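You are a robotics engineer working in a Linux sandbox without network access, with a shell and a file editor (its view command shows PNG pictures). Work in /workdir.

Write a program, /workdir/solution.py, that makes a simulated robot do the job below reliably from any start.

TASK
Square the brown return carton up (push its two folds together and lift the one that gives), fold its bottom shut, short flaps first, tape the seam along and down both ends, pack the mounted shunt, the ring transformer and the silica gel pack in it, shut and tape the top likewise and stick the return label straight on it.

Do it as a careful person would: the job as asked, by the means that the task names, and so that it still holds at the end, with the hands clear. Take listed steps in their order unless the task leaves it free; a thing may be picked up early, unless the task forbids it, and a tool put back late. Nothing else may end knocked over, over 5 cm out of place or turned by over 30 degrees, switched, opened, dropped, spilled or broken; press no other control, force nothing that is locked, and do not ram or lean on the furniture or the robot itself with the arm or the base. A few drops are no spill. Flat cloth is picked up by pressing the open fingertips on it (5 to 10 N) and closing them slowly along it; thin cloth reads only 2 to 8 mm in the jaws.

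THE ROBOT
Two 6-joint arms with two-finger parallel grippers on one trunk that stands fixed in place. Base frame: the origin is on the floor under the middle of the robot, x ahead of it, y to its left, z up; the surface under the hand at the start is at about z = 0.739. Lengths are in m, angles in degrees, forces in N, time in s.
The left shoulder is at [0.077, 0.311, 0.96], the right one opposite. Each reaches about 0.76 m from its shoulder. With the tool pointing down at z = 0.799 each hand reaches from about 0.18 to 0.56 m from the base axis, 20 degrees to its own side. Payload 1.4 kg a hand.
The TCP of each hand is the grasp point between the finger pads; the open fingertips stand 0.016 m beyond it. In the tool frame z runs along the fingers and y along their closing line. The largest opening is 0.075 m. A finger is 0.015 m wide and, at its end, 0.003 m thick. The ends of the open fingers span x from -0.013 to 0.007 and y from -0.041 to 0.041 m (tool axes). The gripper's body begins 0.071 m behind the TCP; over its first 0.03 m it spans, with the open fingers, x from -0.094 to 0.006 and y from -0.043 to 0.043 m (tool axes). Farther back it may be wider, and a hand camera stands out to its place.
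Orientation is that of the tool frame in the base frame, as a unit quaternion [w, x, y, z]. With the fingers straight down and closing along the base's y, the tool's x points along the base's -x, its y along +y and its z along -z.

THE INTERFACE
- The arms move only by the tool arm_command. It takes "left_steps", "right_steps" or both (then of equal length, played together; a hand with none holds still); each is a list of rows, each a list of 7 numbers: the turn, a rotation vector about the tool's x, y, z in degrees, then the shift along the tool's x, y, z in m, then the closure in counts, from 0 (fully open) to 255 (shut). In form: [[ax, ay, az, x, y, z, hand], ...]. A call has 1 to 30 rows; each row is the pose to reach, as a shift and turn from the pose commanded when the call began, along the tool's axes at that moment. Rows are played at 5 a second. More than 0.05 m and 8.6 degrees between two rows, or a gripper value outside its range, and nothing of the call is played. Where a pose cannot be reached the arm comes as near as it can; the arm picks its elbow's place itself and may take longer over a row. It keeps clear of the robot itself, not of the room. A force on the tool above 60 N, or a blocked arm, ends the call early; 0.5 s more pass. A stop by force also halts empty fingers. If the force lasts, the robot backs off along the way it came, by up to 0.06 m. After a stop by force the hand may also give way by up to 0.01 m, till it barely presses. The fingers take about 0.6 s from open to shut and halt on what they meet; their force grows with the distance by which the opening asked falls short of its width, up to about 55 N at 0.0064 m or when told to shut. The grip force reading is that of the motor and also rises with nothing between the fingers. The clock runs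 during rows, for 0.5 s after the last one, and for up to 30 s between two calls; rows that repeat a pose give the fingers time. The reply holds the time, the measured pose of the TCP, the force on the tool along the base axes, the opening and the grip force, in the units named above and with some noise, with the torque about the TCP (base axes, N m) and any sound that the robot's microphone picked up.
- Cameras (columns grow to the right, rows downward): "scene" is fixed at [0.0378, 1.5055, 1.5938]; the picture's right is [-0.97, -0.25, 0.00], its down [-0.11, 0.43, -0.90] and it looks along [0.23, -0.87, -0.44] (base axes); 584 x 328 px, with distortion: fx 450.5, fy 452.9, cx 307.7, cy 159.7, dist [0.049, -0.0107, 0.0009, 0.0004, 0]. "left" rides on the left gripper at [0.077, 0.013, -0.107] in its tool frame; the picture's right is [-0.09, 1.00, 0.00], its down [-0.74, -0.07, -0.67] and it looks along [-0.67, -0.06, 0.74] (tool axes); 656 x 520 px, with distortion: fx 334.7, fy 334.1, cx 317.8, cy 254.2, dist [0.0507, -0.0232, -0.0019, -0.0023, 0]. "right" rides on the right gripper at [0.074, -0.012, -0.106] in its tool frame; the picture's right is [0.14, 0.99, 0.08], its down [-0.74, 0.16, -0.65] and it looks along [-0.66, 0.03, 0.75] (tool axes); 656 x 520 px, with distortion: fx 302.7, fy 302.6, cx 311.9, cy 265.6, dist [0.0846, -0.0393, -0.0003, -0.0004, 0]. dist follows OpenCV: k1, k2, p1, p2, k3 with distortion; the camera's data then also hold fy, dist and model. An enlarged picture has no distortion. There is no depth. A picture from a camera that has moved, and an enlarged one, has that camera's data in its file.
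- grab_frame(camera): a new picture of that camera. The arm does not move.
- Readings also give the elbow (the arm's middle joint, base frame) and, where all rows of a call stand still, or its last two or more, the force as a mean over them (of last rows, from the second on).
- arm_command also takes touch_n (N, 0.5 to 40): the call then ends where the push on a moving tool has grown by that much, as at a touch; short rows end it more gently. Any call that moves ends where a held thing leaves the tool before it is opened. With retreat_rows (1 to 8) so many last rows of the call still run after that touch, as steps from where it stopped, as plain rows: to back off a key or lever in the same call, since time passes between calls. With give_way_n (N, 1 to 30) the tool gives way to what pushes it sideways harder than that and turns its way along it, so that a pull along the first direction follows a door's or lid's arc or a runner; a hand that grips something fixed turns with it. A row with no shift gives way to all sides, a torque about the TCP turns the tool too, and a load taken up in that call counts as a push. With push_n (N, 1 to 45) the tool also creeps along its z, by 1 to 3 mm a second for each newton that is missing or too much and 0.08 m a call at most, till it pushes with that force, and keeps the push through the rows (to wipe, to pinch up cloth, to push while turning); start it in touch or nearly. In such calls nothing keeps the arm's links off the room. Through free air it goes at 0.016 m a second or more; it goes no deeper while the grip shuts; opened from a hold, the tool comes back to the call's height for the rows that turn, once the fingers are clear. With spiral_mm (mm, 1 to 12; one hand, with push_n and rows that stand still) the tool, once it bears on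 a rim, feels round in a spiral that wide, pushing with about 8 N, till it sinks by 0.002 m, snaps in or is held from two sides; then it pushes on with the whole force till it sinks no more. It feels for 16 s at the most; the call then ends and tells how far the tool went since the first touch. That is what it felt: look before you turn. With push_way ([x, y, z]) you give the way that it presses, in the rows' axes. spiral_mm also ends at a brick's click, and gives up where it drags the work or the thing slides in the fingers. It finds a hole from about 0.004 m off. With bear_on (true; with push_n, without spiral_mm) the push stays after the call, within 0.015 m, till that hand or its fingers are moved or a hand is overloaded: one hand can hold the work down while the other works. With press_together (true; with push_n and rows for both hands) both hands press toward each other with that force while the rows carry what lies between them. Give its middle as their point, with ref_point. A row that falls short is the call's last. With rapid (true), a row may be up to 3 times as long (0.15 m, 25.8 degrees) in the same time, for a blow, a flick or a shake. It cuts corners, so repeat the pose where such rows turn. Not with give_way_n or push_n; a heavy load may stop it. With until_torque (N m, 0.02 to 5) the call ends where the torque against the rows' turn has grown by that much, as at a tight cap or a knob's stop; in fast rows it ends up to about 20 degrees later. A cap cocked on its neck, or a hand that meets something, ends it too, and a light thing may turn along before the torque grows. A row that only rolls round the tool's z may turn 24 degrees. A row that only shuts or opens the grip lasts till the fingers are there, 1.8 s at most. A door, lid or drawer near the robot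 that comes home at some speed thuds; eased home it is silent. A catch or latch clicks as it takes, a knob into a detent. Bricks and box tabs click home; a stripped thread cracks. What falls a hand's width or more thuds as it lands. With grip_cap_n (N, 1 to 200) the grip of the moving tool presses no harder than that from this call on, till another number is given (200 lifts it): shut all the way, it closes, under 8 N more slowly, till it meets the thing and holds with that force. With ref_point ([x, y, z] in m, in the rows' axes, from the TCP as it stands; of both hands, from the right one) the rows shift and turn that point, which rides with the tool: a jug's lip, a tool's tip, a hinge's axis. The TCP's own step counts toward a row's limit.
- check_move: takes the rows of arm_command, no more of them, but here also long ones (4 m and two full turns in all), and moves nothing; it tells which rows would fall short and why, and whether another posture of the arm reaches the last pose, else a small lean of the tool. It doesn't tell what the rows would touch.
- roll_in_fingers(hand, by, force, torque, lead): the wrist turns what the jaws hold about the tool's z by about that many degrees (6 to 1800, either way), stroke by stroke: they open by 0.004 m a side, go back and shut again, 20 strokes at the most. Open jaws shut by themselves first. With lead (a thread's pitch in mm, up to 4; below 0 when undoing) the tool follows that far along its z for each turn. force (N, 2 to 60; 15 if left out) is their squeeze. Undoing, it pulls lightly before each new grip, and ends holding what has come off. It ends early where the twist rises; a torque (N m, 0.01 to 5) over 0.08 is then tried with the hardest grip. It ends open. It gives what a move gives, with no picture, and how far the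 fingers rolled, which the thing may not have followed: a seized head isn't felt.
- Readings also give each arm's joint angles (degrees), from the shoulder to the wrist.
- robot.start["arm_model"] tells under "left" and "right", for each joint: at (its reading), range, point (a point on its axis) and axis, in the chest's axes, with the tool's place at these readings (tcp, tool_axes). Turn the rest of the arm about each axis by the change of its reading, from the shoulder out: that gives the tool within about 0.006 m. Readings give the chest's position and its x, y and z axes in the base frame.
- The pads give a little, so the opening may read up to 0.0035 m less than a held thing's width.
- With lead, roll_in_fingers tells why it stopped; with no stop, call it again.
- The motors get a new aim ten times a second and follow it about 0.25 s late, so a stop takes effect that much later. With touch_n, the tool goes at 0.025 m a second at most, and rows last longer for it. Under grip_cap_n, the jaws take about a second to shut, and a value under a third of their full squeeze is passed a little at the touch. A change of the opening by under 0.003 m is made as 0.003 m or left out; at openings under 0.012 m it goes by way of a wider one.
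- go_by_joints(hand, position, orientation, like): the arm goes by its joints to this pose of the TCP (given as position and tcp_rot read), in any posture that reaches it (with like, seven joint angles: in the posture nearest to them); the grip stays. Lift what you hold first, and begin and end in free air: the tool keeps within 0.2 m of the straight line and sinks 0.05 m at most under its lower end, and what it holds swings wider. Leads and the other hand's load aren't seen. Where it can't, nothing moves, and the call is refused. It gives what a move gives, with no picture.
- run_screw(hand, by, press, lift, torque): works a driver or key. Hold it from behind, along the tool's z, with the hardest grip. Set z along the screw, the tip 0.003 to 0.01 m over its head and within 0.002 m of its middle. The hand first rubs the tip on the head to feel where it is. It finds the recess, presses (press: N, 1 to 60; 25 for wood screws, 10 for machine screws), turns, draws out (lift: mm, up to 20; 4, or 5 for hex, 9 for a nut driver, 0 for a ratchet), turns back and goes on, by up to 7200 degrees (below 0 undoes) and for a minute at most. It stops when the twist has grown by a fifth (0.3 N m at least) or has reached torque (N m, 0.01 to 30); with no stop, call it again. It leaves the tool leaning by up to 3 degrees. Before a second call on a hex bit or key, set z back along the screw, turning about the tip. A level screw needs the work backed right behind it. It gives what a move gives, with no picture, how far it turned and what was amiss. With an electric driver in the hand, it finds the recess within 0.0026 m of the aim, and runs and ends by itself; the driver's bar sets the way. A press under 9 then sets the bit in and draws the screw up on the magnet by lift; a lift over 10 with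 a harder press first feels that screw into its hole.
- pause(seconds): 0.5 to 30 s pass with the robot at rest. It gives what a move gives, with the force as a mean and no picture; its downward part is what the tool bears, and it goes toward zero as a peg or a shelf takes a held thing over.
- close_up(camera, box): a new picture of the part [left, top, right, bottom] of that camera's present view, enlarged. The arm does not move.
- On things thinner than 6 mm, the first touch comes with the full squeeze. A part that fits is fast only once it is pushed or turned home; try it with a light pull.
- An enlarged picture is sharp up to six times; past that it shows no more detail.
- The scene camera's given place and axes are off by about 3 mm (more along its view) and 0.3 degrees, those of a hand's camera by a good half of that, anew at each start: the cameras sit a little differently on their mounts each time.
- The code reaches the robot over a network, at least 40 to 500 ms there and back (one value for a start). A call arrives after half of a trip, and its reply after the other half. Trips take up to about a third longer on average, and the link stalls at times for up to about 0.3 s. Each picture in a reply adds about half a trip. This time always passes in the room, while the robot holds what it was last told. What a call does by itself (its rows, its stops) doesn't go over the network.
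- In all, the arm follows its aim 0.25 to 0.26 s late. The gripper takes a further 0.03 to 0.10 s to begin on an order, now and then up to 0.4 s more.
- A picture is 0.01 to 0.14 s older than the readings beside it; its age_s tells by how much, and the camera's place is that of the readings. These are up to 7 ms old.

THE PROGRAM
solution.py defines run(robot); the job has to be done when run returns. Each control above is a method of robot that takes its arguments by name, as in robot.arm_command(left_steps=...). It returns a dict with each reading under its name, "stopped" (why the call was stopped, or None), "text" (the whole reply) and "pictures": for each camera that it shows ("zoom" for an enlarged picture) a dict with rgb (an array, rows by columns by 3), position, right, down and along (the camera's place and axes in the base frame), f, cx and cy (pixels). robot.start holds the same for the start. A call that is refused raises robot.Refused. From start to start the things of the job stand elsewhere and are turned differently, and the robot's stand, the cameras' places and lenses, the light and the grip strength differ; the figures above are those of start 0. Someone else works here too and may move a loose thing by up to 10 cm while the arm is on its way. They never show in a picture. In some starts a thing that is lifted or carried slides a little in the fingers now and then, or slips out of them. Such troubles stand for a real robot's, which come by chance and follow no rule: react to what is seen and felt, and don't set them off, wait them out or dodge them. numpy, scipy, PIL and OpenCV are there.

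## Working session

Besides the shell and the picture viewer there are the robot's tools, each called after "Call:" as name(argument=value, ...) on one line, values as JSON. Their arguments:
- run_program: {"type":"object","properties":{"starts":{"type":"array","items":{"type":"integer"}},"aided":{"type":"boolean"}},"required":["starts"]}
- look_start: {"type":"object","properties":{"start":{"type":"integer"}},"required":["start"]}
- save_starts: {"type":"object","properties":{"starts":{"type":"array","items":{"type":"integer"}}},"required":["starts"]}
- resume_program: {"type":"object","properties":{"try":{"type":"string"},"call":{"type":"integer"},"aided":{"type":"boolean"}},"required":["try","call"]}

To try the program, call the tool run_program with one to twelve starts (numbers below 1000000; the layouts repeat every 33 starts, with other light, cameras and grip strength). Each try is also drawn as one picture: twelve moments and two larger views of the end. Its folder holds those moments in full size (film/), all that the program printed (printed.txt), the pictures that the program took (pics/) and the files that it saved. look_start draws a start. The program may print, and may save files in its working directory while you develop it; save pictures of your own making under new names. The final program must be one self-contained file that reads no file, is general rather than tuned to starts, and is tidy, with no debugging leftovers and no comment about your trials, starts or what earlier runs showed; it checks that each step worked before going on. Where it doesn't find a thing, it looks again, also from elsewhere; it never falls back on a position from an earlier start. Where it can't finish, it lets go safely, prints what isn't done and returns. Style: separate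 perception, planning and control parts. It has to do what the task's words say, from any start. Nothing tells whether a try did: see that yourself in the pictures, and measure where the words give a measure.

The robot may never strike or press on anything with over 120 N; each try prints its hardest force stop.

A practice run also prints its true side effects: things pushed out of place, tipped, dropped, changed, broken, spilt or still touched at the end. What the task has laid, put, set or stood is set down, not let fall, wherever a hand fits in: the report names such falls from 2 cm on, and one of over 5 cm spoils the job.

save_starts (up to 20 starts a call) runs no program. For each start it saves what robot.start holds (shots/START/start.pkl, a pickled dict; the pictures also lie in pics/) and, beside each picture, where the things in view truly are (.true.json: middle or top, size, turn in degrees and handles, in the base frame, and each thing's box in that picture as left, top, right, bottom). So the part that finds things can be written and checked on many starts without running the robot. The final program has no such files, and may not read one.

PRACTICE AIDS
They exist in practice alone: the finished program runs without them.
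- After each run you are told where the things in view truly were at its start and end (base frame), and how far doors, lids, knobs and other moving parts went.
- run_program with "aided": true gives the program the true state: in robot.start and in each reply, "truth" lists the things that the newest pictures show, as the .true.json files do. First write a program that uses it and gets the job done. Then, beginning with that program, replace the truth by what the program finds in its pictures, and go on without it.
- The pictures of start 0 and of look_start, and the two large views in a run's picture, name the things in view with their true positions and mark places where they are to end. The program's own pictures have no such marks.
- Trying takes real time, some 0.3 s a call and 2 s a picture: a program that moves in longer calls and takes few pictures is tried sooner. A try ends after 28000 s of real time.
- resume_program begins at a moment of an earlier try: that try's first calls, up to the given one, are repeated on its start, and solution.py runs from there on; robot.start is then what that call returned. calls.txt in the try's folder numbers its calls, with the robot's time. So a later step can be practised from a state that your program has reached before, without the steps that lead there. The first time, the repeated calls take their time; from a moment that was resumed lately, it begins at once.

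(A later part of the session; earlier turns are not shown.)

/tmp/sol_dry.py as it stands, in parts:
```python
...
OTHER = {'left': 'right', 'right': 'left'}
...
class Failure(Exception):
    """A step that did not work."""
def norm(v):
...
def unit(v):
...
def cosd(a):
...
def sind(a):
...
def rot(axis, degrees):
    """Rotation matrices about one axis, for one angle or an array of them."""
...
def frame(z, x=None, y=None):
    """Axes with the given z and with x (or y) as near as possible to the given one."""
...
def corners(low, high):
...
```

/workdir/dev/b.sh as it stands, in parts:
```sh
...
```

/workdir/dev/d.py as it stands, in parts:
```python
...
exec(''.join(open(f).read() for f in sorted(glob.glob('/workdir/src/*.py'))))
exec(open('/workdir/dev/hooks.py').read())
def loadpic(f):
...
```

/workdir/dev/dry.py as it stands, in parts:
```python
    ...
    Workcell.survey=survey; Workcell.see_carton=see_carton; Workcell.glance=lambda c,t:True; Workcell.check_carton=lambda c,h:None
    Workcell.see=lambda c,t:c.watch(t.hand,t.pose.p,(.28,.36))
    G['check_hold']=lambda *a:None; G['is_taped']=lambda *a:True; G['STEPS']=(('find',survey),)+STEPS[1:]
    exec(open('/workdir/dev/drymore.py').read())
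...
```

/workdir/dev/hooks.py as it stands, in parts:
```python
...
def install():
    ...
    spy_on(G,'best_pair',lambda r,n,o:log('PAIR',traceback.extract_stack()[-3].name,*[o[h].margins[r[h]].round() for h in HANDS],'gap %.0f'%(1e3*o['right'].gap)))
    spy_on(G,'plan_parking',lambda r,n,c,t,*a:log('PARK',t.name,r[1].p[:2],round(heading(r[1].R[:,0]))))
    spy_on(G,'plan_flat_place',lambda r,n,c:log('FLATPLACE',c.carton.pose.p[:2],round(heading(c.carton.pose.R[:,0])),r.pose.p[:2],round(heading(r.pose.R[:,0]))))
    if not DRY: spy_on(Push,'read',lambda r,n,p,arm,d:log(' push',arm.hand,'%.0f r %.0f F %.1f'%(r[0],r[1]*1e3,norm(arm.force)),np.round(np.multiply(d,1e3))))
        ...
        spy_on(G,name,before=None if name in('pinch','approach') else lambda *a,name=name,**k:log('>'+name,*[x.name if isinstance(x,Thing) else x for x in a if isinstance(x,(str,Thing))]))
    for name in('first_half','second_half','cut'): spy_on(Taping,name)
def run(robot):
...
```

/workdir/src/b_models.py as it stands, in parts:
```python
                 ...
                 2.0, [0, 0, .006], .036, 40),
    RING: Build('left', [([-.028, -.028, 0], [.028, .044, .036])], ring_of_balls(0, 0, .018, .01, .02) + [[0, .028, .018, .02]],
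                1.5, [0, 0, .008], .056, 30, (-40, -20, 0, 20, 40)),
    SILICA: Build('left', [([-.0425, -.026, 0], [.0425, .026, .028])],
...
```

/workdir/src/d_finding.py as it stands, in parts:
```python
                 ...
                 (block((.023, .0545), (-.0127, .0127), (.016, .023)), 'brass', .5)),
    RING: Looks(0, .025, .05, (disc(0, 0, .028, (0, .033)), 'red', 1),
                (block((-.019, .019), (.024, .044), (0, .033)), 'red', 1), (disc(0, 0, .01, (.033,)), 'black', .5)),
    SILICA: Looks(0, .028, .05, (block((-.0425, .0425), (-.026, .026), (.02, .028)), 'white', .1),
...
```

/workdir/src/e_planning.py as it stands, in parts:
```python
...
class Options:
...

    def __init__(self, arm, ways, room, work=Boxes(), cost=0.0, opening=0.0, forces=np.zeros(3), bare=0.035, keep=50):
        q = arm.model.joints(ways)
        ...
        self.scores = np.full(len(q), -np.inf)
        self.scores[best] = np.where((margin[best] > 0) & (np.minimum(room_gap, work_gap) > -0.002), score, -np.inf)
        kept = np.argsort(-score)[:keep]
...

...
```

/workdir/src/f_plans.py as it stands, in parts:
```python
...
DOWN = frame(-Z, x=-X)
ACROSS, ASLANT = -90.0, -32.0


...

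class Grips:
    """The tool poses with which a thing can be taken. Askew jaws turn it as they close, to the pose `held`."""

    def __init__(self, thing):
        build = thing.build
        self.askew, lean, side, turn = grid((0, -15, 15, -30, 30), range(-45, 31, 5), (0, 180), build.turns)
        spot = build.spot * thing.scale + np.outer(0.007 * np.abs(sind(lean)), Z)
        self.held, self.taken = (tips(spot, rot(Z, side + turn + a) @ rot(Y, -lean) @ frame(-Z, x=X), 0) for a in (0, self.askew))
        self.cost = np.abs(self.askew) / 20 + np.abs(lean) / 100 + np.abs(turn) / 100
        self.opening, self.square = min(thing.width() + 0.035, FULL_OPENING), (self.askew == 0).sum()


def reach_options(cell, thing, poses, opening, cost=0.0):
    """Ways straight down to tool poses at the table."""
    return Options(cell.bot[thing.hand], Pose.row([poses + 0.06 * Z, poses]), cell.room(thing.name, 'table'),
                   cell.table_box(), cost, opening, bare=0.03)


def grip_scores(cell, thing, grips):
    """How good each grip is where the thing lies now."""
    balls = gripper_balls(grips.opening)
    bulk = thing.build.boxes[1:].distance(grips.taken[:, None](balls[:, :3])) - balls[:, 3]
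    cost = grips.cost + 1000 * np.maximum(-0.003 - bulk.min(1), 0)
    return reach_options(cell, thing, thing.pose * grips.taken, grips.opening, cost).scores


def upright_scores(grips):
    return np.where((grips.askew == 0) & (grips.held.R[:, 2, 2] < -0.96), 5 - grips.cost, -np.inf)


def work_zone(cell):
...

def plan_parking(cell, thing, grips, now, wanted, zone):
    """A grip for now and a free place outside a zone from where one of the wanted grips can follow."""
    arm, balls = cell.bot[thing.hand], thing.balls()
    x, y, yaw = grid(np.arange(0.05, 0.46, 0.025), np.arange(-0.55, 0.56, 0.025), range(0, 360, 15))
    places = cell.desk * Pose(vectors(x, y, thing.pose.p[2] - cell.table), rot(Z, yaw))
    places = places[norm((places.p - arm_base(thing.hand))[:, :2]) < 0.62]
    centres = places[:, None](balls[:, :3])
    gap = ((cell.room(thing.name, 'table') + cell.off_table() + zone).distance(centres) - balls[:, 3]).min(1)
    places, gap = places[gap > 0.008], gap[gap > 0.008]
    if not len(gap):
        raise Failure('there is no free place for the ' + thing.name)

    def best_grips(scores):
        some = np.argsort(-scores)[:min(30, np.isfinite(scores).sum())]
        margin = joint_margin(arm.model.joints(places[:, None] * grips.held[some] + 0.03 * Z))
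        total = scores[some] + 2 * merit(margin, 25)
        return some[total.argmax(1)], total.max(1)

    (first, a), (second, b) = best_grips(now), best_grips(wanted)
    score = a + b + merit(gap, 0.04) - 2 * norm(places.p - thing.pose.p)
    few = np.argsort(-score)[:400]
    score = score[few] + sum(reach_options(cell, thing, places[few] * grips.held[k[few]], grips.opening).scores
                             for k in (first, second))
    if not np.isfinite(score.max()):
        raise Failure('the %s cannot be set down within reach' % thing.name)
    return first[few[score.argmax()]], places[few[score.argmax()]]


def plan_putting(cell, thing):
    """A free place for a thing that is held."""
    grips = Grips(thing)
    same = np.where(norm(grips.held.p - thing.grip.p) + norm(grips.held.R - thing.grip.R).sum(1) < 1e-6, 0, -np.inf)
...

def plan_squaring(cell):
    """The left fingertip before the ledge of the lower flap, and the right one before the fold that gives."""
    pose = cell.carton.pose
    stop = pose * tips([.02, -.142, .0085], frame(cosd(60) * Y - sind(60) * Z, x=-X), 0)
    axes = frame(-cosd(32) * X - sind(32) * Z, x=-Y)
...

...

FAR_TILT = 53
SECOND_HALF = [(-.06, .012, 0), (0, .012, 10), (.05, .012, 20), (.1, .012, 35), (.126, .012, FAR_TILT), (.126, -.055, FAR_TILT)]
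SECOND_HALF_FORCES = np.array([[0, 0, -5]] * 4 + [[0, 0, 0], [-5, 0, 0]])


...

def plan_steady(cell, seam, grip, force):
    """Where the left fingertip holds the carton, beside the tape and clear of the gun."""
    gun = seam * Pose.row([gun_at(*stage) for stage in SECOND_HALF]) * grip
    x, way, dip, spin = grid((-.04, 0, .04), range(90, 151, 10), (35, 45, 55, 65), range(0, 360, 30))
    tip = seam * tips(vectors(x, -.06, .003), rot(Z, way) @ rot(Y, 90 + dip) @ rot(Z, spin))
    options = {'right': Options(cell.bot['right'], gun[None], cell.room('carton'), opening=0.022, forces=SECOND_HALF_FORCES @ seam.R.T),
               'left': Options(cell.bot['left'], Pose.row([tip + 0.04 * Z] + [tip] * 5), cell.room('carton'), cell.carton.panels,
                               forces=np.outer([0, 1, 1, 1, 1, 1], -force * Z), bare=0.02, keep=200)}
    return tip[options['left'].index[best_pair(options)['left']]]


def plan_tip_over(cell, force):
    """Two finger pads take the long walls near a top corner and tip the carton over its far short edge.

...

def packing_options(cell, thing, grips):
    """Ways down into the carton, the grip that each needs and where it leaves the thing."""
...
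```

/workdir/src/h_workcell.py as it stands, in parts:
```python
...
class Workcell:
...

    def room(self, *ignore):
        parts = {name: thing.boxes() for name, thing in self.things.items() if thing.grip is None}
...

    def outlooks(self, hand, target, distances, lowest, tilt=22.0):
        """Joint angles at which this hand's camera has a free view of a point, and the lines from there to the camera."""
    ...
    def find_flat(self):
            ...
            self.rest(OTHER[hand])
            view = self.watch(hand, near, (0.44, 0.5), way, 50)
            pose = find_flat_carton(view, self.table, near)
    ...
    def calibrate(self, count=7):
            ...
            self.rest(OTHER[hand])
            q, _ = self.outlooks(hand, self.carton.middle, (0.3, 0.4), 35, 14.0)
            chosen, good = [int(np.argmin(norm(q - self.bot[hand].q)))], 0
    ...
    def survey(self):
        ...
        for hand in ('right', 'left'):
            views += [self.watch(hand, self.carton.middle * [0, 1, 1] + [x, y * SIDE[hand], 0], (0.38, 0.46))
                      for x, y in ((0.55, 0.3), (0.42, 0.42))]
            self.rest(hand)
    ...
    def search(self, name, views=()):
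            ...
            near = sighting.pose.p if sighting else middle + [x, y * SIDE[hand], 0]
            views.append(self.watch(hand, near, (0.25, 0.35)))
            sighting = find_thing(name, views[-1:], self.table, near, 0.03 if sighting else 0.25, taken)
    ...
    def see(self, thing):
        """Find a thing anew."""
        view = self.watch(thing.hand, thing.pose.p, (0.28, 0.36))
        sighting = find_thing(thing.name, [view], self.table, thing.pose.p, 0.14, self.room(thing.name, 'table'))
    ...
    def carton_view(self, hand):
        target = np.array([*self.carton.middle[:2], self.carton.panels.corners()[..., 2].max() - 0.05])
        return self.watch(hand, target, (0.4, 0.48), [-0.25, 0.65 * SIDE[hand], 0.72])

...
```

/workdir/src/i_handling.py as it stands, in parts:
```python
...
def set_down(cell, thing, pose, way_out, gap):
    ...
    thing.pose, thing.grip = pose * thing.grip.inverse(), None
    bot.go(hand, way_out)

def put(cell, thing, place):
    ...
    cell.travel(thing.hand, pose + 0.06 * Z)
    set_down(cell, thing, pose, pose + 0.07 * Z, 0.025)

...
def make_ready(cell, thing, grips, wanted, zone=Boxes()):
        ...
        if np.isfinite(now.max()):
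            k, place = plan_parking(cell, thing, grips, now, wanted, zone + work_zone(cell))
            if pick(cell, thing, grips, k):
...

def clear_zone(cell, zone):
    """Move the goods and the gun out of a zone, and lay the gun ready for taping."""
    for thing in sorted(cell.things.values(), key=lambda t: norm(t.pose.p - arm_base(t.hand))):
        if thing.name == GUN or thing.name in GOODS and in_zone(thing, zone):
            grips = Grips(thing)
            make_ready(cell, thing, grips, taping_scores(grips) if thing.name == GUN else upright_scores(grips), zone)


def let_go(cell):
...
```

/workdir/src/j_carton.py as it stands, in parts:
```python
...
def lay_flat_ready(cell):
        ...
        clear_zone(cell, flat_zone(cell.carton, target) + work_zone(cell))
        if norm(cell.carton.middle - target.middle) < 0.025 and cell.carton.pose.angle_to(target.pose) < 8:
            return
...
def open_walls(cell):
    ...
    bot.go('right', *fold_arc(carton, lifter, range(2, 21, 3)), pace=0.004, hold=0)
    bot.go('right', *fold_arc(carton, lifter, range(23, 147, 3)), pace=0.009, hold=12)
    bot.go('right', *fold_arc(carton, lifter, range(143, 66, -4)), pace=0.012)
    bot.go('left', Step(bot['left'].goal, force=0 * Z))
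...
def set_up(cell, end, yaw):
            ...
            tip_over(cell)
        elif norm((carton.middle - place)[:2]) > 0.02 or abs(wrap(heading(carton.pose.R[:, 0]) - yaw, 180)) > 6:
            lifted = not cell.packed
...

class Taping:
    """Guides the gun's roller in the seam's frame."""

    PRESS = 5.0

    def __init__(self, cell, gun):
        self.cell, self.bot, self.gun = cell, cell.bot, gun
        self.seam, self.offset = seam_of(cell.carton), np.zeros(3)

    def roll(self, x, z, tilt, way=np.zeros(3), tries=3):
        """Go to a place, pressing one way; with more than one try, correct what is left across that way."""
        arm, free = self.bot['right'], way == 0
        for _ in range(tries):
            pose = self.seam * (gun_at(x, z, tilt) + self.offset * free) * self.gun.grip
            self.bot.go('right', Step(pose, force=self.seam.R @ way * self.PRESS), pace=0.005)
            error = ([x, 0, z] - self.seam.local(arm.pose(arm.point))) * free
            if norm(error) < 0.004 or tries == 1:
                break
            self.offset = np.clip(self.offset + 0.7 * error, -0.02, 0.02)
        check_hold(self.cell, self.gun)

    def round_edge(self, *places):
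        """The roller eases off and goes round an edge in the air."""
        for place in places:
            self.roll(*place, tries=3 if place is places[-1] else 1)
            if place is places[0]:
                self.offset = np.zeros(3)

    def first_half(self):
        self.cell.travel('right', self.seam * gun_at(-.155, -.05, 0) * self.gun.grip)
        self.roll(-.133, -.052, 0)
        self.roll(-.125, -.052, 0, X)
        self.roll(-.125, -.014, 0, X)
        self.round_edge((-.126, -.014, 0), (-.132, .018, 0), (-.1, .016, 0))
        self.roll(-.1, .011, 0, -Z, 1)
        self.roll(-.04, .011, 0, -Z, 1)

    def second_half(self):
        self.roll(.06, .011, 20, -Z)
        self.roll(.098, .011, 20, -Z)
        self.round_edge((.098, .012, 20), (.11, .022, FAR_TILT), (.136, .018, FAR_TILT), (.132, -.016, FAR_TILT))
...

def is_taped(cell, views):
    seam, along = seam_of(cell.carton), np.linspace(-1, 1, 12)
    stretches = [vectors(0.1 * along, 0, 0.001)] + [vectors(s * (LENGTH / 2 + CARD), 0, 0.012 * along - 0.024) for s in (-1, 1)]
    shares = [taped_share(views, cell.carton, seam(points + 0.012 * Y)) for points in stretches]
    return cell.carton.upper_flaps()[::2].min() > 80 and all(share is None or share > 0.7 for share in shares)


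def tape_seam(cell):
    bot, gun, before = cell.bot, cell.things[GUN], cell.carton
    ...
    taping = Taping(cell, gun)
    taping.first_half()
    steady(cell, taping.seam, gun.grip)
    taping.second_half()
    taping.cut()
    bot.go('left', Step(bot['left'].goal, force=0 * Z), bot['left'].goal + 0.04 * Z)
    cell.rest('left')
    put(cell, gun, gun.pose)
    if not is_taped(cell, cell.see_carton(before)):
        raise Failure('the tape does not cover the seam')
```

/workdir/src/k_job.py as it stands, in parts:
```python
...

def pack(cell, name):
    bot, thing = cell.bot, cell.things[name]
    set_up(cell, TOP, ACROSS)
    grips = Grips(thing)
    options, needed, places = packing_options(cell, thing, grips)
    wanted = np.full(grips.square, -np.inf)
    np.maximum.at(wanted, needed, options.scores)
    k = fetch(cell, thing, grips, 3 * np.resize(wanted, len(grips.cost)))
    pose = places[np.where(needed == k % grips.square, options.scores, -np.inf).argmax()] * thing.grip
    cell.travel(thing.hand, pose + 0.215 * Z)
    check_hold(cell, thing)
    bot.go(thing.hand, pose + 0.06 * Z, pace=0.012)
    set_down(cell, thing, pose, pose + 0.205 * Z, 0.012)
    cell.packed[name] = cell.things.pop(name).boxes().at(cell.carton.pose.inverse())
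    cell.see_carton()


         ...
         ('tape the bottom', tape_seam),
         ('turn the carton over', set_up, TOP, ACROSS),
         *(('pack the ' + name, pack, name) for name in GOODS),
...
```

```bash
cd /workdir && cat > /tmp/p.py <<'E'
exec(open('/workdir/dev/ed.py').read())
# ring with its block
sub('b',"[([-.028, -.028, 0], [.028, .044, .036])]","[([-.028, -.028, 0], [.028, .028, .037]), ([-.019, .024, 0], [.019, .044, .037])]")
sub('b',"], ring_of_balls(0, 0, .018, .01, .02) + [[0, .028, .018, .02]],\n                1.5,","],\n                ring_of_balls(0, 0, .018, .01, .02) + [[0, .028, .018, .02]], 1.5,")
sub('d',"disc(0, 0, .028, (0, .033)), 'red', 1),\n                (block((-.019, .019), (.024, .044), (0, .033))","disc(0, 0, .0275, (0, .032)), 'red', 1),\n                (block((-.018, .018), (.024, .043), (0, .032))")
redef('f','Grips','''
class Grips:
    """The tool poses with which a thing can be taken. Askew jaws turn it as they close, to the pose `held`.

    The first `square` grips are not askew; the others repeat these in the same order."""

    def __init__(self, thing):
        build = thing.build
        self.askew, lean, side, turn = grid((0, -15, 15, -30, 30), range(-45, 31, 5), (0, 180), build.turns)
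        spot = build.spot * thing.scale + np.outer(0.007 * np.abs(sind(lean)), Z)
        self.held, self.taken = (tips(spot, rot(Z, side + turn + a) @ rot(Y, -lean) @ frame(-Z, x=X), 0) for a in (0, self.askew))
        self.opening, self.square = min(thing.width() + 0.035, FULL_OPENING), (self.askew == 0).sum()
        self.cost = np.abs(self.askew) / 20 + np.abs(lean) / 100 + np.abs(turn) / 100
        self.possible = thing.width() / cosd(self.askew) + 0.03 * np.abs(sind(self.askew)) < self.opening - 0.008
        self.possible &= (self.askew == 0) | (len(build.turns) == 1)
        for poses, opening in ((self.taken, self.opening), (self.held, thing.width())):
            balls = gripper_balls(opening)
            self.possible &= (build.boxes[1:].distance(poses[:, None](balls[:, :3]) / thing.scale) - balls[:, 3]).min(1) > -0.003
''')
redef('f','grip_scores','''
def grip_scores(cell, thing, grips):
    """How good each grip is where the thing lies now."""
    scores = reach_options(cell, thing, thing.pose * grips.taken, grips.opening, grips.cost).scores
    return np.where(grips.possible & (scores + grips.cost > 2), scores, -np.inf)
''')
redef('f','reach_options','''
def reach_options(cell, thing, poses, opening, cost=0.0):
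    """Ways straight down to tool poses at the table."""
    return Options(cell.bot[thing.hand], Pose.row([poses + 0.07 * Z, poses]), cell.room(thing.name, 'table'),
                   cell.table_box(), cost, opening, bare=0.03, keep=60, least=3)
''')
sub('e',"bare=0.035, keep=50):","bare=0.035, keep=50, least=0):")
sub('e',"np.where((margin[best] > 0) &","np.where((margin[best] > least) &")
redef('f','plan_parking','''
def plan_parking(cell, thing, grips, now, wanted, zone):
    """A grip for now and a free place outside a zone from where one of the wanted grips can follow."""
    arm, balls = cell.bot[thing.hand], thing.balls()
    x, y, yaw = grid(np.arange(0.06, 0.46, 0.025), np.arange(-0.55, 0.54, 0.025), range(0, 360, 15))
    places = cell.desk * Pose(vectors(x, y, LOOKS[thing.name].level), rot(Z, yaw))
    places = places[norm((places.p - arm_base(thing.hand))[:, :2]) < 0.62]
    centres = places[:, None](balls[:, :3])
    gap, spare = ((boxes.distance(centres) - balls[:, 3]).min(1) for boxes in (
        cell.room(thing.name, 'table') + zone, work_zone(cell) + LABEL_LANE.at(cell.things[LABEL].pose)))
    places, spare, gap = (a[gap > 0.008] for a in (places, spare, gap))
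    if not len(gap) or not np.isfinite(wanted.max()):
        raise Failure('there is no free place for the ' + thing.name)

    def best_grips(scores):
        some = np.flatnonzero(np.isfinite(scores))
        some = some[np.argsort(-scores[some])]
        some = some[np.sort(np.unique(some % grips.square, return_index=True)[1])[:40]]
        margin = joint_margin(arm.model.joints(places[:, None] * grips.held[some] + 0.03 * Z))
        total = scores[some] + 2 * merit(margin, 25)
        return some[total.argmax(1)], total.max(1)

    (first, a), (second, b) = best_grips(now), best_grips(wanted)
    score = a + b + merit(gap, 0.04) + 2 * ramp(spare, -0.02, 0.01) - 2 * norm(places.p - thing.pose.p)
    few = np.argsort(-score)[:900]
    score = score[few] + sum(reach_options(cell, thing, places[few] * grips.held[k[few]], grips.opening).scores
                             for k in (first, second))
    if not np.isfinite(score.max()):
        raise Failure('the %s cannot be set down within reach' % thing.name)
    return first[few[score.argmax()]], places[few[score.argmax()]]
''')
sub('f',"ACROSS, ASLANT = -90.0, -32.0\n","ACROSS, ASLANT, PACKING = -90.0, -32.0, -110.0\nLABEL_LANE = Boxes.between([-.06, -.2, -.075], [.06, 0, 0])\n")
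redef('f','upright_scores','''
def upright_scores(grips):
    return np.where(grips.possible & (grips.askew == 0) & (grips.held.R[:, 2, 2] < -0.9), 5 - grips.cost, -np.inf)
''')
redef('f','plan_flat_place','''
def squaring_margin(cell, carton):
    """Degrees that the arms have to spare for squaring the flat carton where it lies."""
    stop, lifter = plan_squaring(carton)
    ways = {'left': [stop, stop + 0.04 * Z], 'right': [lifter + 0.04 * Z] + fold_arc(carton, lifter, (2, 50, 100, 140))}
    return min(joint_margin(cell.bot[hand].model.joints(way)).min() for hand, way in ways.items())


def plan_flat_place(cell):
    """The flat carton where both hands can square it, with as little as possible in the way."""
    carton, plans = cell.carton, []
    for x, y, yaw in zip(*grid((0, 0.02), (0.03, 0.06, 0.09, 0.12), range(-105, -69, 5))):
        target = Carton(Pose([cell.lying_spot[0] + x, y, carton.pose.p[2]], rot(Z, yaw)))
        zone = flat_zone(carton, target)
        cost = norm(target.middle - carton.middle) / 0.1 + carton.pose.angle_to(target.pose) / 40
        cost += sum((5 if t.name == LABEL else 1) * in_zone(t, zone) for t in cell.things.values())
        rim = target.panels.corners()
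        cost += 100 * max(0, 0.005 - cell.desk.local(rim)[..., 0].min()) + 100 * max(0, 0.02 - cell.fixed.distance(rim).min())
        plans.append((cost - 5 * merit(squaring_margin(cell, target), 12), target))
    return min(plans, key=lambda p: p[0])[1]
''')
sub('f','def plan_squaring(cell):','def plan_squaring(carton):'); sub('f',"    pose = cell.carton.pose\n    stop","    pose = carton.pose\n    stop")
sub('j','plan_squaring(cell)','plan_squaring(carton)')
sub('j',"        if norm(cell.carton.middle - target.middle) < 0.025 and cell.carton.pose.angle_to(target.pose) < 8:",
"        near = norm(cell.carton.middle - target.middle) < 0.025 and cell.carton.pose.angle_to(target.pose) < 10\n        if near and squaring_margin(cell, cell.carton) > 4:")
sub('j',"range(23, 147, 3)","range(23, 141, 3)"); sub('j',"range(143, 66, -4)","range(137, 66, -4)")
redef('f','packing_options','''
def carton_walls(cell):
    return cell.carton.panels[[0, 1, 2, 3, 8, 9, 10, 11]]


def carton_floor(cell):
    return cell.carton.lid(ACROSS) - (HALF_HEIGHT[0] + HALF_HEIGHT[1] - CARD / 2) * Z


def plan_packing(cell, thing, grips):
    """How well each grip can put a thing into the carton, off the middle and beside the others, and the tool's pose."""
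    floor, balls = carton_floor(cell), thing.balls()
    x, y, lean, roll, yaw = grid(np.linspace(-.06, .06, 25), np.linspace(-.04, .04, 9), (5, 10, 15, 20, 25), (0, 9, 18), (0, 180))
    tools = floor * tips(vectors(x, y, .012), rot(X, roll * np.sign(y)) @ rot(Z, yaw) @ frame(-Z, x=X) @ rot(Y, lean), 0)
    outward = np.abs(y) / 0.015 if thing.name == SHUNT else np.abs(x) / 0.02
    options = Options(cell.bot[thing.hand], tools[:, None], cell.room('carton', 'table', thing.name), carton_walls(cell),
                      roll / 18 - outward, thing.width() + 0.01, keep=len(x) // 12, least=2)
    tools = tools[options.index][:, None]
    places = tools * grips.held[:grips.square].inverse()
    rise = floor.p[2] - places[:, :, None](thing.build.boxes.corners().reshape(-1, 3) * thing.scale)[..., 2].min(2)
    beside = (cell.contents().distance(places[:, :, None](balls[:, :3])) - balls[:, 3]).min(2)
    pitch = np.abs(places.R[..., 2] @ floor.R[:, 0])
    scores = options.scores[options.index, None] + 2 * merit(beside + 0.003, 0.012) - 6 * pitch
    scores = np.where((pitch < 0.2) & grips.possible[:grips.square], scores, -np.inf)
    k = np.arange(len(grips.cost)) % grips.square
    best = scores.argmax(0)[k]
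    return scores[best, k], tools[best, 0] + np.outer(rise[best, k], Z)


def plan_descent(cell, hand, pose, opening):
    """A way down into the carton that keeps as far from its walls as can be."""
    balls = np.vstack([gripper_balls(opening), cell.bot[hand].load_balls])
    x, y = grid(*[np.linspace(-.036, .036, 25)] * 2)
    way = [pose]
    for height in (0.02, 0.045, 0.075, 0.11, 0.15, 0.215):
        poses = pose + vectors(x, y, height)
        centres, radii = arm_balls(cell.bot[hand].model, cell.bot[hand].model.joints(poses), balls)
        gap = ((carton_walls(cell) + cell.contents()).distance(centres) - radii).min(1)
        way.append(poses[np.argmax(np.minimum(gap, 0.02) - 0.15 * norm((poses.p - way[-1].p)[:, :2]))])
    return way[::-1]
''')
sub('h','''    def room(self''','''    def contents(self):
        return sum(self.packed.values(), Boxes()).at(self.carton.pose)

    def room(self''')
redef('k','pack','''
def pack(cell, name):
    bot, thing, hand = cell.bot, cell.things[name], BUILDS[name].hand
    set_up(cell, TOP, PACKING)
    grips = Grips(thing)
    scores, poses = plan_packing(cell, thing, grips)
    pose = poses[fetch(cell, thing, grips, np.where(scores > scores.max() - 1.2, 2 * scores, -np.inf))]
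    way = plan_descent(cell, hand, pose, thing.width() + 0.01)
    cell.travel(hand, way[0])
    cell.check_carton(hand)
    check_hold(cell, thing)
    bot.go(hand, *way[1:-1], pace=0.01)
    set_down(cell, thing, pose, way[-2::-1], 0.01)
    cell.packed[name] = cell.things.pop(name).boxes().at(cell.carton.pose.inverse())
    cell.see_carton()
''')
sub('k',"set_up, TOP, ACROSS)","set_up, TOP, PACKING)")
sub('i',"bot.go(hand, way_out)","bot.go(hand, *way_out)"); sub('i',"pose, pose + 0.07 * Z, 0.025)","pose, [pose + 0.07 * Z], 0.025)")
sub('i',"now, wanted, zone + work_zone(cell))","now, wanted, zone)")
redef('i','clear_zone','''
def clear_zone(cell, zone):
    """Move the goods and the gun out of a zone."""
    for thing in sorted(cell.things.values(), key=lambda t: norm(t.pose.p - arm_base(t.hand))):
        if thing.name != LABEL and in_zone(thing, zone):
            grips = Grips(thing)
            make_ready(cell, thing, grips, upright_scores(grips), zone)
''')
# views
redef('h','outlooks','''
    def outlooks(self, hand, target, distances, lowest, tilts):
        """Joint angles at which this hand's camera has a free view of a point, its lines of sight and their tilts."""
        model, other = self.bot[hand].model, self.bot[OTHER[hand]]
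        limits = np.transpose([(0, 360), (lowest, 90), distances, (0, 360), tilts])
        around, up, far, spin, tilt = np.random.default_rng(1).uniform(*limits, (5000, 5)).T
        toward = rot(Z, around) @ rot(Y, -up)
        lines = far[:, None] * toward[..., 0]
        q = model.joints(Pose(target + lines, toward @ frame(-X, x=Y) @ rot(Z, spin) @ rot(X, -tilt)) * model.mount.inverse())
        good = np.flatnonzero(joint_margin(q) > 6)
        good = good[self.space(hand, alone=other.idle).clearance(q[good]) > 0.04]
        if self.carton and norm((target - self.carton.middle)[:2]) > 0.15:
            good = good[self.carton.panels.distance(target + np.linspace(0.2 * lines[good], lines[good], 12)).min(0) > 0.04]
        if not len(good):
            raise Failure('the %s camera cannot get a view' % hand)
        return q[good], lines[good], tilt[good]
''')
redef('h','watch','''
    def watch(self, hand, target, distance, way=Z):
        """A picture of a point, taken as nearly as is handy from this distance and direction."""
        arm = self.bot[hand]
        q, lines, tilt = self.outlooks(hand, target, (0.85 * distance, 1.3 * distance), 25, (14, 25))
        fitness = unit(lines) @ unit(way) - np.abs(norm(lines) - distance) + tilt / 150 - norm(q - arm.q) / 1500
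        self.travel(hand, arm.model.tool(q[fitness.argmax()]))
        arm.idle = True
        return self.bot.look(hand)
''')
sub('h',"near, (0.44, 0.5), way, 50)","near, 0.47, way)"); sub('h',"q, _ = self.outlooks(hand, self.carton.middle, (0.3, 0.4), 35, 14.0)","q = self.outlooks(hand, self.carton.middle, (0.3, 0.4), 35, (12, 18))[0]")
sub('h',"(0.38, 0.46))","0.42)"); sub('h',"(0.25, 0.35))","0.3)"); sub('h',"(0.28, 0.36))","0.32)"); sub('h',"(0.4, 0.48), [","0.42, [")
sub('h',"((0.55, 0.3), (0.42, 0.42))","((0.58, 0.3), (0.46, 0.45))")
sub('/workdir/dev/dry.py',"(.28,.36)",".32")
sub('g','''        found = re.search(r'row (\\d+)', reply['stopped'])
        played = rows[:int(found.group(1))] if found else rows
''','''        found = re.search(r'row (\\d+)', reply['stopped'])
        played = rows[:int(found.group(1))] if found else rows
        if 'the measured one' in reply['stopped']:
            return (read_pose(reply, arm.hand), *played[-1][1:])
''')
# taping
redef('j','Taping','''
class Taping:
    """Guides the gun's roller in the seam's frame, while the left hand holds against its push."""

    def __init__(self, cell, gun):
        self.cell, self.bot, self.gun = cell, cell.bot, gun
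        self.seam, self.offset, self.force = seam_of(cell.carton), np.zeros(3), 0.0

    def roll(self, x, z, tilt, way=np.zeros(3), tries=3):
        """Go to a place, pressing one way; with more than one try, correct what is left across that way."""
        arm, left, free = self.bot['right'], self.bot['left'], way == 0
        force = self.force * self.seam.R @ way
        for _ in range(tries):
            ways = {'right': [Step(self.seam * (gun_at(x, z, tilt) + self.offset * free) * self.gun.grip, force=force)]}
            if norm((left.force + force)[:2]) > 0.1:
                ways['left'] = [Step(left.goal, force=left.force * Z - force * [1, 1, 0])]
            self.bot.move(ways, pace=0.005)
            error = ([x, 0, z] - self.seam.local(arm.pose(arm.point))) * free
            if norm(error) < 0.004 or tries == 1:
                break
            self.offset = np.clip(self.offset + 0.7 * error, -0.02, 0.02)
        check_hold(self.cell, self.gun)

    def press(self, x, z, tilt, way):
        """Press harder and harder till the tape is heard to come off the roll."""
        self.bot.sounds = ''
        for self.force in (5.0, 6.5, 8.0):
            self.roll(x, z, tilt, way, 1)
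            if 'rip' in self.bot.sounds:
                break
        self.force += 1

    def round_edge(self, *places):
        """The roller eases off and goes round an edge in the air."""
        self.roll(*places[0], tries=1)
        self.offset = np.zeros(3)
        for place in places[1:]:
            self.roll(*place, tries=3 if place is places[-1] else 1)

    def up_the_wall(self):
        self.cell.travel('right', self.seam * gun_at(-.155, -.05, 0) * self.gun.grip)
        self.roll(-.133, -TAPE_DOWN, 0)
        self.press(-.125, -TAPE_DOWN, 0, X)
        self.roll(-.125, -.014, 0, X)
        self.round_edge((-.126, -.014, 0), (-.132, .018, 0), (-.1, .016, 0))
        self.press(-.1, .011, 0, -Z)
        self.roll(-.04, .011, 0, -Z, 1)

    def along_the_seam(self):
        self.roll(.06, .011, 20, -Z)
        self.roll(.098, .011, 20, -Z)

    def down_the_wall(self):
        self.round_edge((.098, .012, 20), (.11, .022, FAR_TILT), (.136, .018, FAR_TILT), (.132, -.016, FAR_TILT))
        self.press(.125, -.016, FAR_TILT, -X)
        self.roll(.125, -TAPE_DOWN, FAR_TILT, -X)

    def cut(self):
        self.bot.sounds = ''
        for tilt in (45, 39, 33, 28, 23):
            self.roll(.125, -TAPE_DOWN, tilt, -X, 1)
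            if 'snap' in self.bot.sounds:
                break
        self.roll(.125, -TAPE_DOWN, 36, tries=1)
        self.roll(.15, -.05, 40, tries=1)
''')
redef('j','steady','''
def lift_off(cell, hand, shift):
    cell.bot.go(hand, Step(cell.bot[hand].goal, force=0 * Z), cell.bot[hand].goal + shift)


def steady(cell, pose, force=13.0):
    """The left fingertip holds the carton down."""
    cell.travel('left', pose + 0.04 * Z)
    cell.bot.go('left', pose + 0.005 * Z)
    cell.bot.settle('left')
    cell.bot.go('left', Step(pose, force=-3 * Z), Step(pose, force=-force * Z))
''')
redef('j','is_taped','''
def is_taped(cell, views):
    seam, along = seam_of(cell.carton), np.linspace(-1, 1, 12)
    views = views + [cell.watch('right', seam([-.11, 0, -.02]), 0.3, seam.R @ [-.7, .4, .6])]
    stretches = [vectors(0.1 * along, 0, 0.001)] + [vectors(s * (LENGTH / 2 + CARD), 0, 0.012 * along - 0.024) for s in (-1, 1)]
    shares = [taped_share(views, cell.carton, seam(points + 0.012 * Y)) for points in stretches]
    return cell.carton.upper_flaps()[::2].min() > 80 and all(share is None or share > 0.7 for share in shares)
''')
sub('j','''    taping.first_half()
    steady(cell, taping.seam, gun.grip)
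    taping.second_half()
    taping.cut()
    bot.go('left', Step(bot['left'].goal, force=0 * Z), bot['left'].goal + 0.04 * Z)
    cell.rest('left')
    put(cell, gun, gun.pose)
''','''    steadying = plan_steady(cell, taping.seam, gun.grip, 13.0)
    taping.up_the_wall()
    lift_off(cell, 'left', taping.seam.R @ [0.04, 0, 0.04])
    bot.grip('left', SHUT)
    cell.travel('left', steadying + taping.seam.R @ [0, -0.1, 0.05])
    taping.along_the_seam()
    steady(cell, steadying)
    taping.down_the_wall()
    taping.cut()
    lift_off(cell, 'left', 0.04 * Z)
    cell.rest('left')
    put(cell, gun, plan_putting(cell, gun))
''')
sub('f','''FAR_TILT = 53
SECOND_HALF = [(-.06, .012, 0), (0, .012, 10), (.05, .012, 20), (.1, .012, 35), (.126, .012, FAR_TILT), (.126, -.055, FAR_TILT)]
SECOND_HALF_FORCES = np.array([[0, 0, -5]] * 4 + [[0, 0, 0], [-5, 0, 0]])
''','''FAR_TILT, TAPE_DOWN = 53, 0.057
''')
redef('f','plan_steady','''
def plan_steady(cell, seam, grip, force):
    """Where the left fingertip holds the carton, on the laid tape and clear of the gun."""
    stages = [(.098, .012, 20), (.11, .022, FAR_TILT), (.126, -.016, FAR_TILT), (.126, -TAPE_DOWN, 30)]
    pushes = np.array([[0, 0, -6], [0, 0, 0], [-6, 0, 0], [-6, 0, 0]]) @ seam.R.T
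    gun = seam * Pose.row([gun_at(*stage) for stage in stages]) * grip
    x, y, way, dip, spin = grid((-.06, -.03, 0), (-.008, -.02), range(90, 151, 10), (35, 45, 55, 65), range(0, 360, 30))
    tip = seam * tips(vectors(x, y, .003), rot(Z, way) @ rot(Y, 90 + dip) @ rot(Z, spin))
    options = {'right': Options(cell.bot['right'], gun[None], cell.room('carton'), opening=0.022, forces=pushes),
               'left': Options(cell.bot['left'], Pose.row([tip + 0.04 * Z] + [tip] * 3), cell.room('carton'), cell.carton.panels,
                               -30 * y, forces=np.outer([0, 1, 1, 1], -force * Z) - pushes * [1, 1, 0], bare=0.02, keep=300)}
    return tip[options['left'].index[best_pair(options)['left']]]
''')
sub('j',"[:2]) > 0.02 or","[:2]) > 0.027 or")
sub('/workdir/dev/hooks.py',"('first_half','second_half','cut')","('up_the_wall','along_the_seam','down_the_wall','cut')")
sub('/workdir/dev/hooks.py',"    spy_on(G,'plan_flat_place'","""    def descent(r,n,c,h,pose,w):
        f=carton_floor(c); t=[t for t in c.things.values() if t.grip is not None][0]; P=pose*t.grip.inverse(); b=t.balls(); ce,ra=arm_balls(c.bot[h].model,c.bot[h].model.joints(r),gripper_balls(w))
        log('PACK',f.local(P.p)*1e3,'z',pose.R[:,2]@f.R,'tilt %.0f beside %.0f'%(np.degrees(np.arccos(min(1,P.R[2,2]))),1e3*min(1,(c.contents().distance(P(b[:,:3]))-b[:,3]).min())),'gaps',(1e3*(carton_walls(c).distance(ce)-ra).min(1)).round(),'m %.0f'%joint_margin(c.bot[h].model.joints(r)).min())
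    spy_on(G,'plan_descent',descent)
    spy_on(G,'plan_flat_place'""")
E
python3 /tmp/p.py; cat > dev/all.sh <<'E'
#!/bin/bash
# dry run on the given layouts (default all), two at a time; prints only troubles
cd /workdir; dev/b.sh; export OMP_NUM_THREADS=1 OPENBLAS_NUM_THREADS=1
echo ${@:-$(seq 0 32)} | xargs -n1 -P2 sh -c 'python3 dev/dry.py $0 2>&1 | grep -v "^real" | sed "s/Trouble while trying to //; s/robot t //" | uniq | tr "\n" " " | cut -c1-330' | sed 's/^-- //' | sort -n > /tmp/all.txt
grep -E '^[0-9]+ DONE' /tmp/all.txt | sed 's/ DONE /:/' | tr -d '\n'; echo; grep -vE '^[0-9]+ DONE' /tmp/all.txt
E
chmod +x dev/all.sh; time dev/all.sh; grep -h "PACK\|plan_steady" /tmp/dry/{9,13,16}/log.txt | cut -d' ' -f3-
```

```text
0 tape the bottom: a pose is out of the left arm's reach. tape the bottom: a pose is out of the left arm's reach. FAILED 4 tape the bottom 574 
1 tape the bottom: a pose is out of the left arm's reach. tape the bottom: a pose is out of the left arm's reach. FAILED 4 tape the bottom 573 
2 tape the bottom: a pose is out of the left arm's reach. tape the bottom: a pose is out of the left arm's reach. FAILED 4 tape the bottom 567 
3 tape the bottom: a pose is out of the left arm's reach. tape the bottom: a pose is out of the left arm's reach. FAILED 4 tape the bottom 588 
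4 tape the bottom: a pose is out of the left arm's reach. tape the bottom: a pose is out of the left arm's reach. FAILED 4 tape the bottom 586 
5 tape the bottom: a pose is out of the right arm's reach. tape the bottom: a pose is out of the right arm's reach. tape the bottom: a pose is out of the left arm's reach. FAILED 4 tape the bottom 585 
6 tape the bottom: a pose is out of the left arm's reach. tape the bottom: a pose is out of the left arm's reach. FAILED 4 tape the bottom 565 
7 tape the bottom: a pose is out of the left arm's reach. tape the bottom: a pose is out of the left arm's reach. FAILED 4 tape the bottom 560 
8 tape the bottom: a pose is out of the left arm's reach. tape the bottom: a pose is out of the left arm's reach. FAILED 4 tape the bottom 603 
9 pack the silica gel pack: a pose is out of the left arm's reach. pack the silica gel pack: a pose is out of the left arm's reach. FAILED 8 pack the silica gel pack 800 
10 tape the bottom: a pose is out of the left arm's reach. tape the bottom: a pose is out of the left arm's reach. FAILED 4 tape the bottom 560 
11 tape the bottom: a pose is out of the left arm's reach. tape the bottom: a pose is out of the left arm's reach. FAILED 4 tape the bottom 564 
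12 tape the bottom: a pose is out of the left arm's reach. tape the bottom: a pose is out of the left arm's reach. FAILED 4 tape the bottom 556 
13 tape the bottom: a pose is out of the left arm's reach. tape the bottom: a pose is out of the left arm's reach. pack the silica gel pack: a pose is out of the left arm's reach. FAILED 8 pack the silica gel pack 958 
14 tape the bottom: a pose is out of the left arm's reach. tape the bottom: a pose is out of the left arm's reach. FAILED 4 tape the bottom 607 
15 tape the bottom: a pose is out of the left arm's reach. tape the bottom: a pose is out of the left arm's reach. pack the silica gel pack: a pose is out of the left arm's reach. FAILED 8 pack the silica gel pack 951 
16 tape the bottom: a pose is out of the left arm's reach. tape the bottom: a pose is out of the left arm's reach. FAILED 4 tape the bottom 569 
17 tape the bottom: a pose is out of the left arm's reach. tape the bottom: a pose is out of the left arm's reach. FAILED 4 tape the bottom 593 
18 tape the bottom: a pose is out of the left arm's reach. tape the bottom: a pose is out of the left arm's reach. FAILED 4 tape the bottom 573 
19 tape the bottom: a pose is out of the left arm's reach. tape the bottom: a pose is out of the left arm's reach. FAILED 4 tape the bottom 600 
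20 tape the bottom: a pose is out of the left arm's reach. tape the bottom: a pose is out of the left arm's reach. FAILED 4 tape the bottom 578 
21 tape the bottom: a pose is out of the left arm's reach. tape the bottom: a pose is out of the left arm's reach. FAILED 4 tape the bottom 569 
22 tape the bottom: a pose is out of the left arm's reach. tape the bottom: a pose is out of the left arm's reach. FAILED 4 tape the bottom 570 
23 tape the bottom: a pose is out of the left arm's reach. tape the bottom: a pose is out of the left arm's reach. FAILED 4 tape the bottom 609 
24 tape the bottom: a pose is out of the left arm's reach. tape the bottom: a pose is out of the left arm's reach. FAILED 4 tape the bottom 564 
25 tape the bottom: a pose is out of the left arm's reach. tape the bottom: a pose is out of the left arm's reach. FAILED 4 tape the bottom 618 
26 tape the bottom: a pose is out of the left arm's reach. tape the bottom: a pose is out of the left arm's reach. FAILED 4 tape the bottom 628 
27 tape the bottom: a pose is out of the left arm's reach. tape the bottom: a pose is out of the left arm's reach. FAILED 4 tape the bottom 670 
28 tape the bottom: a pose is out of the left arm's reach. tape the bottom: a pose is out of the left arm's reach. FAILED 4 tape the bottom 594 
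29 tape the bottom: a pose is out of the left arm's reach. tape the bottom: a pose is out of the left arm's reach. pack the ring transformer: a pose is out of the left arm's reach. pack the silica gel pack: a pose is out of the left arm's reach. FAILED 8 pack the silica gel pack 946 
30 tape the bottom: a pose is out of the left arm's reach. tape the bottom: a pose is out of the left arm's reach. FAILED 4 tape the bottom 549 
31 tape the bottom: a pose is out of the left arm's reach. tape the bottom: a pose is out of the left arm's reach. FAILED 4 tape the bottom 594 
32 tape the bottom: a pose is out of the left arm's reach. tape the bottom: a pose is out of the left arm's reach. FAILED 4 tape the bottom 600 
PAIR plan_steady [ 24. 117.  13.] [40.  4. inf] gap 23
PACK [ 0.    42.043  5.562] z [ 0.087  0.308 -0.947] tilt 18 beside 1000 gaps [59. 23. 21. 21. 10.  8.  7.] m 12
PACK [ 60. -10.   0.] z [ 0.423  0.    -0.906] tilt 0 beside -2 gaps [58. 21. 15. 15.  6. -1. -1.] m 7
PACK [-10. -10.   0.] z [-0.087  0.    -0.996] tilt 0 beside -8 gaps [79. 32. 17. 16.  7. -4. -1.] m -26
PACK [-10. -10.   0.] z [-0.087  0.    -0.996] tilt 0 beside -8 gaps [79. 32. 17. 16.  7. -4. -1.] m -26
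PACK [-10. -10.   0.] z [-0.087  0.    -0.996] tilt 0 beside -8 gaps [79. 32. 17. 16.  8. -4. -2.] m -27
PAIR plan_steady [ 21. 111.  12.] [37.  5. inf] gap 18
PAIR plan_steady [ 24. 114.  12.] [39.  4. inf] gap 20
PAIR plan_steady [ 26. 116.  13.] [40.  6. inf] gap 22
PACK [ 0.    42.043  5.562] z [ 0.087  0.308 -0.947] tilt 18 beside 1000 gaps [59. 23. 21. 21. 10.  8.  7.] m 14
PACK [ 60. -10.   0.] z [ 0.423 -0.    -0.906] tilt 0 beside -3 gaps [58. 21. 14. 14.  6. -1. -1.] m 11
PACK [-10. -10.   0.] z [-0.087  0.    -0.996] tilt 0 beside -8 gaps [74. 32. 17. 16.  8. -4. -1.] m -23
PACK [-10. -10.   0.] z [-0.087  0.    -0.996] tilt 0 beside -8 gaps [71. 32. 17. 16.  8. -4. -1.] m -21
PACK [-50. -10.   0.] z [-0.342  0.    -0.94 ] tilt 0 beside 1 gaps [68. 28. 17. 17.  7.  0. -1.] m -22
PAIR plan_steady [ 16. 108.  12.] [37.  6. inf] gap 18
PAIR plan_steady [ 18. 111.  11.] [35.  6. inf] gap 10
PAIR plan_steady [ 22. 114.  12.] [35.  9. inf] gap 11
real	3m2.146s
user	5m39.962s
sys	0m12.890s
```

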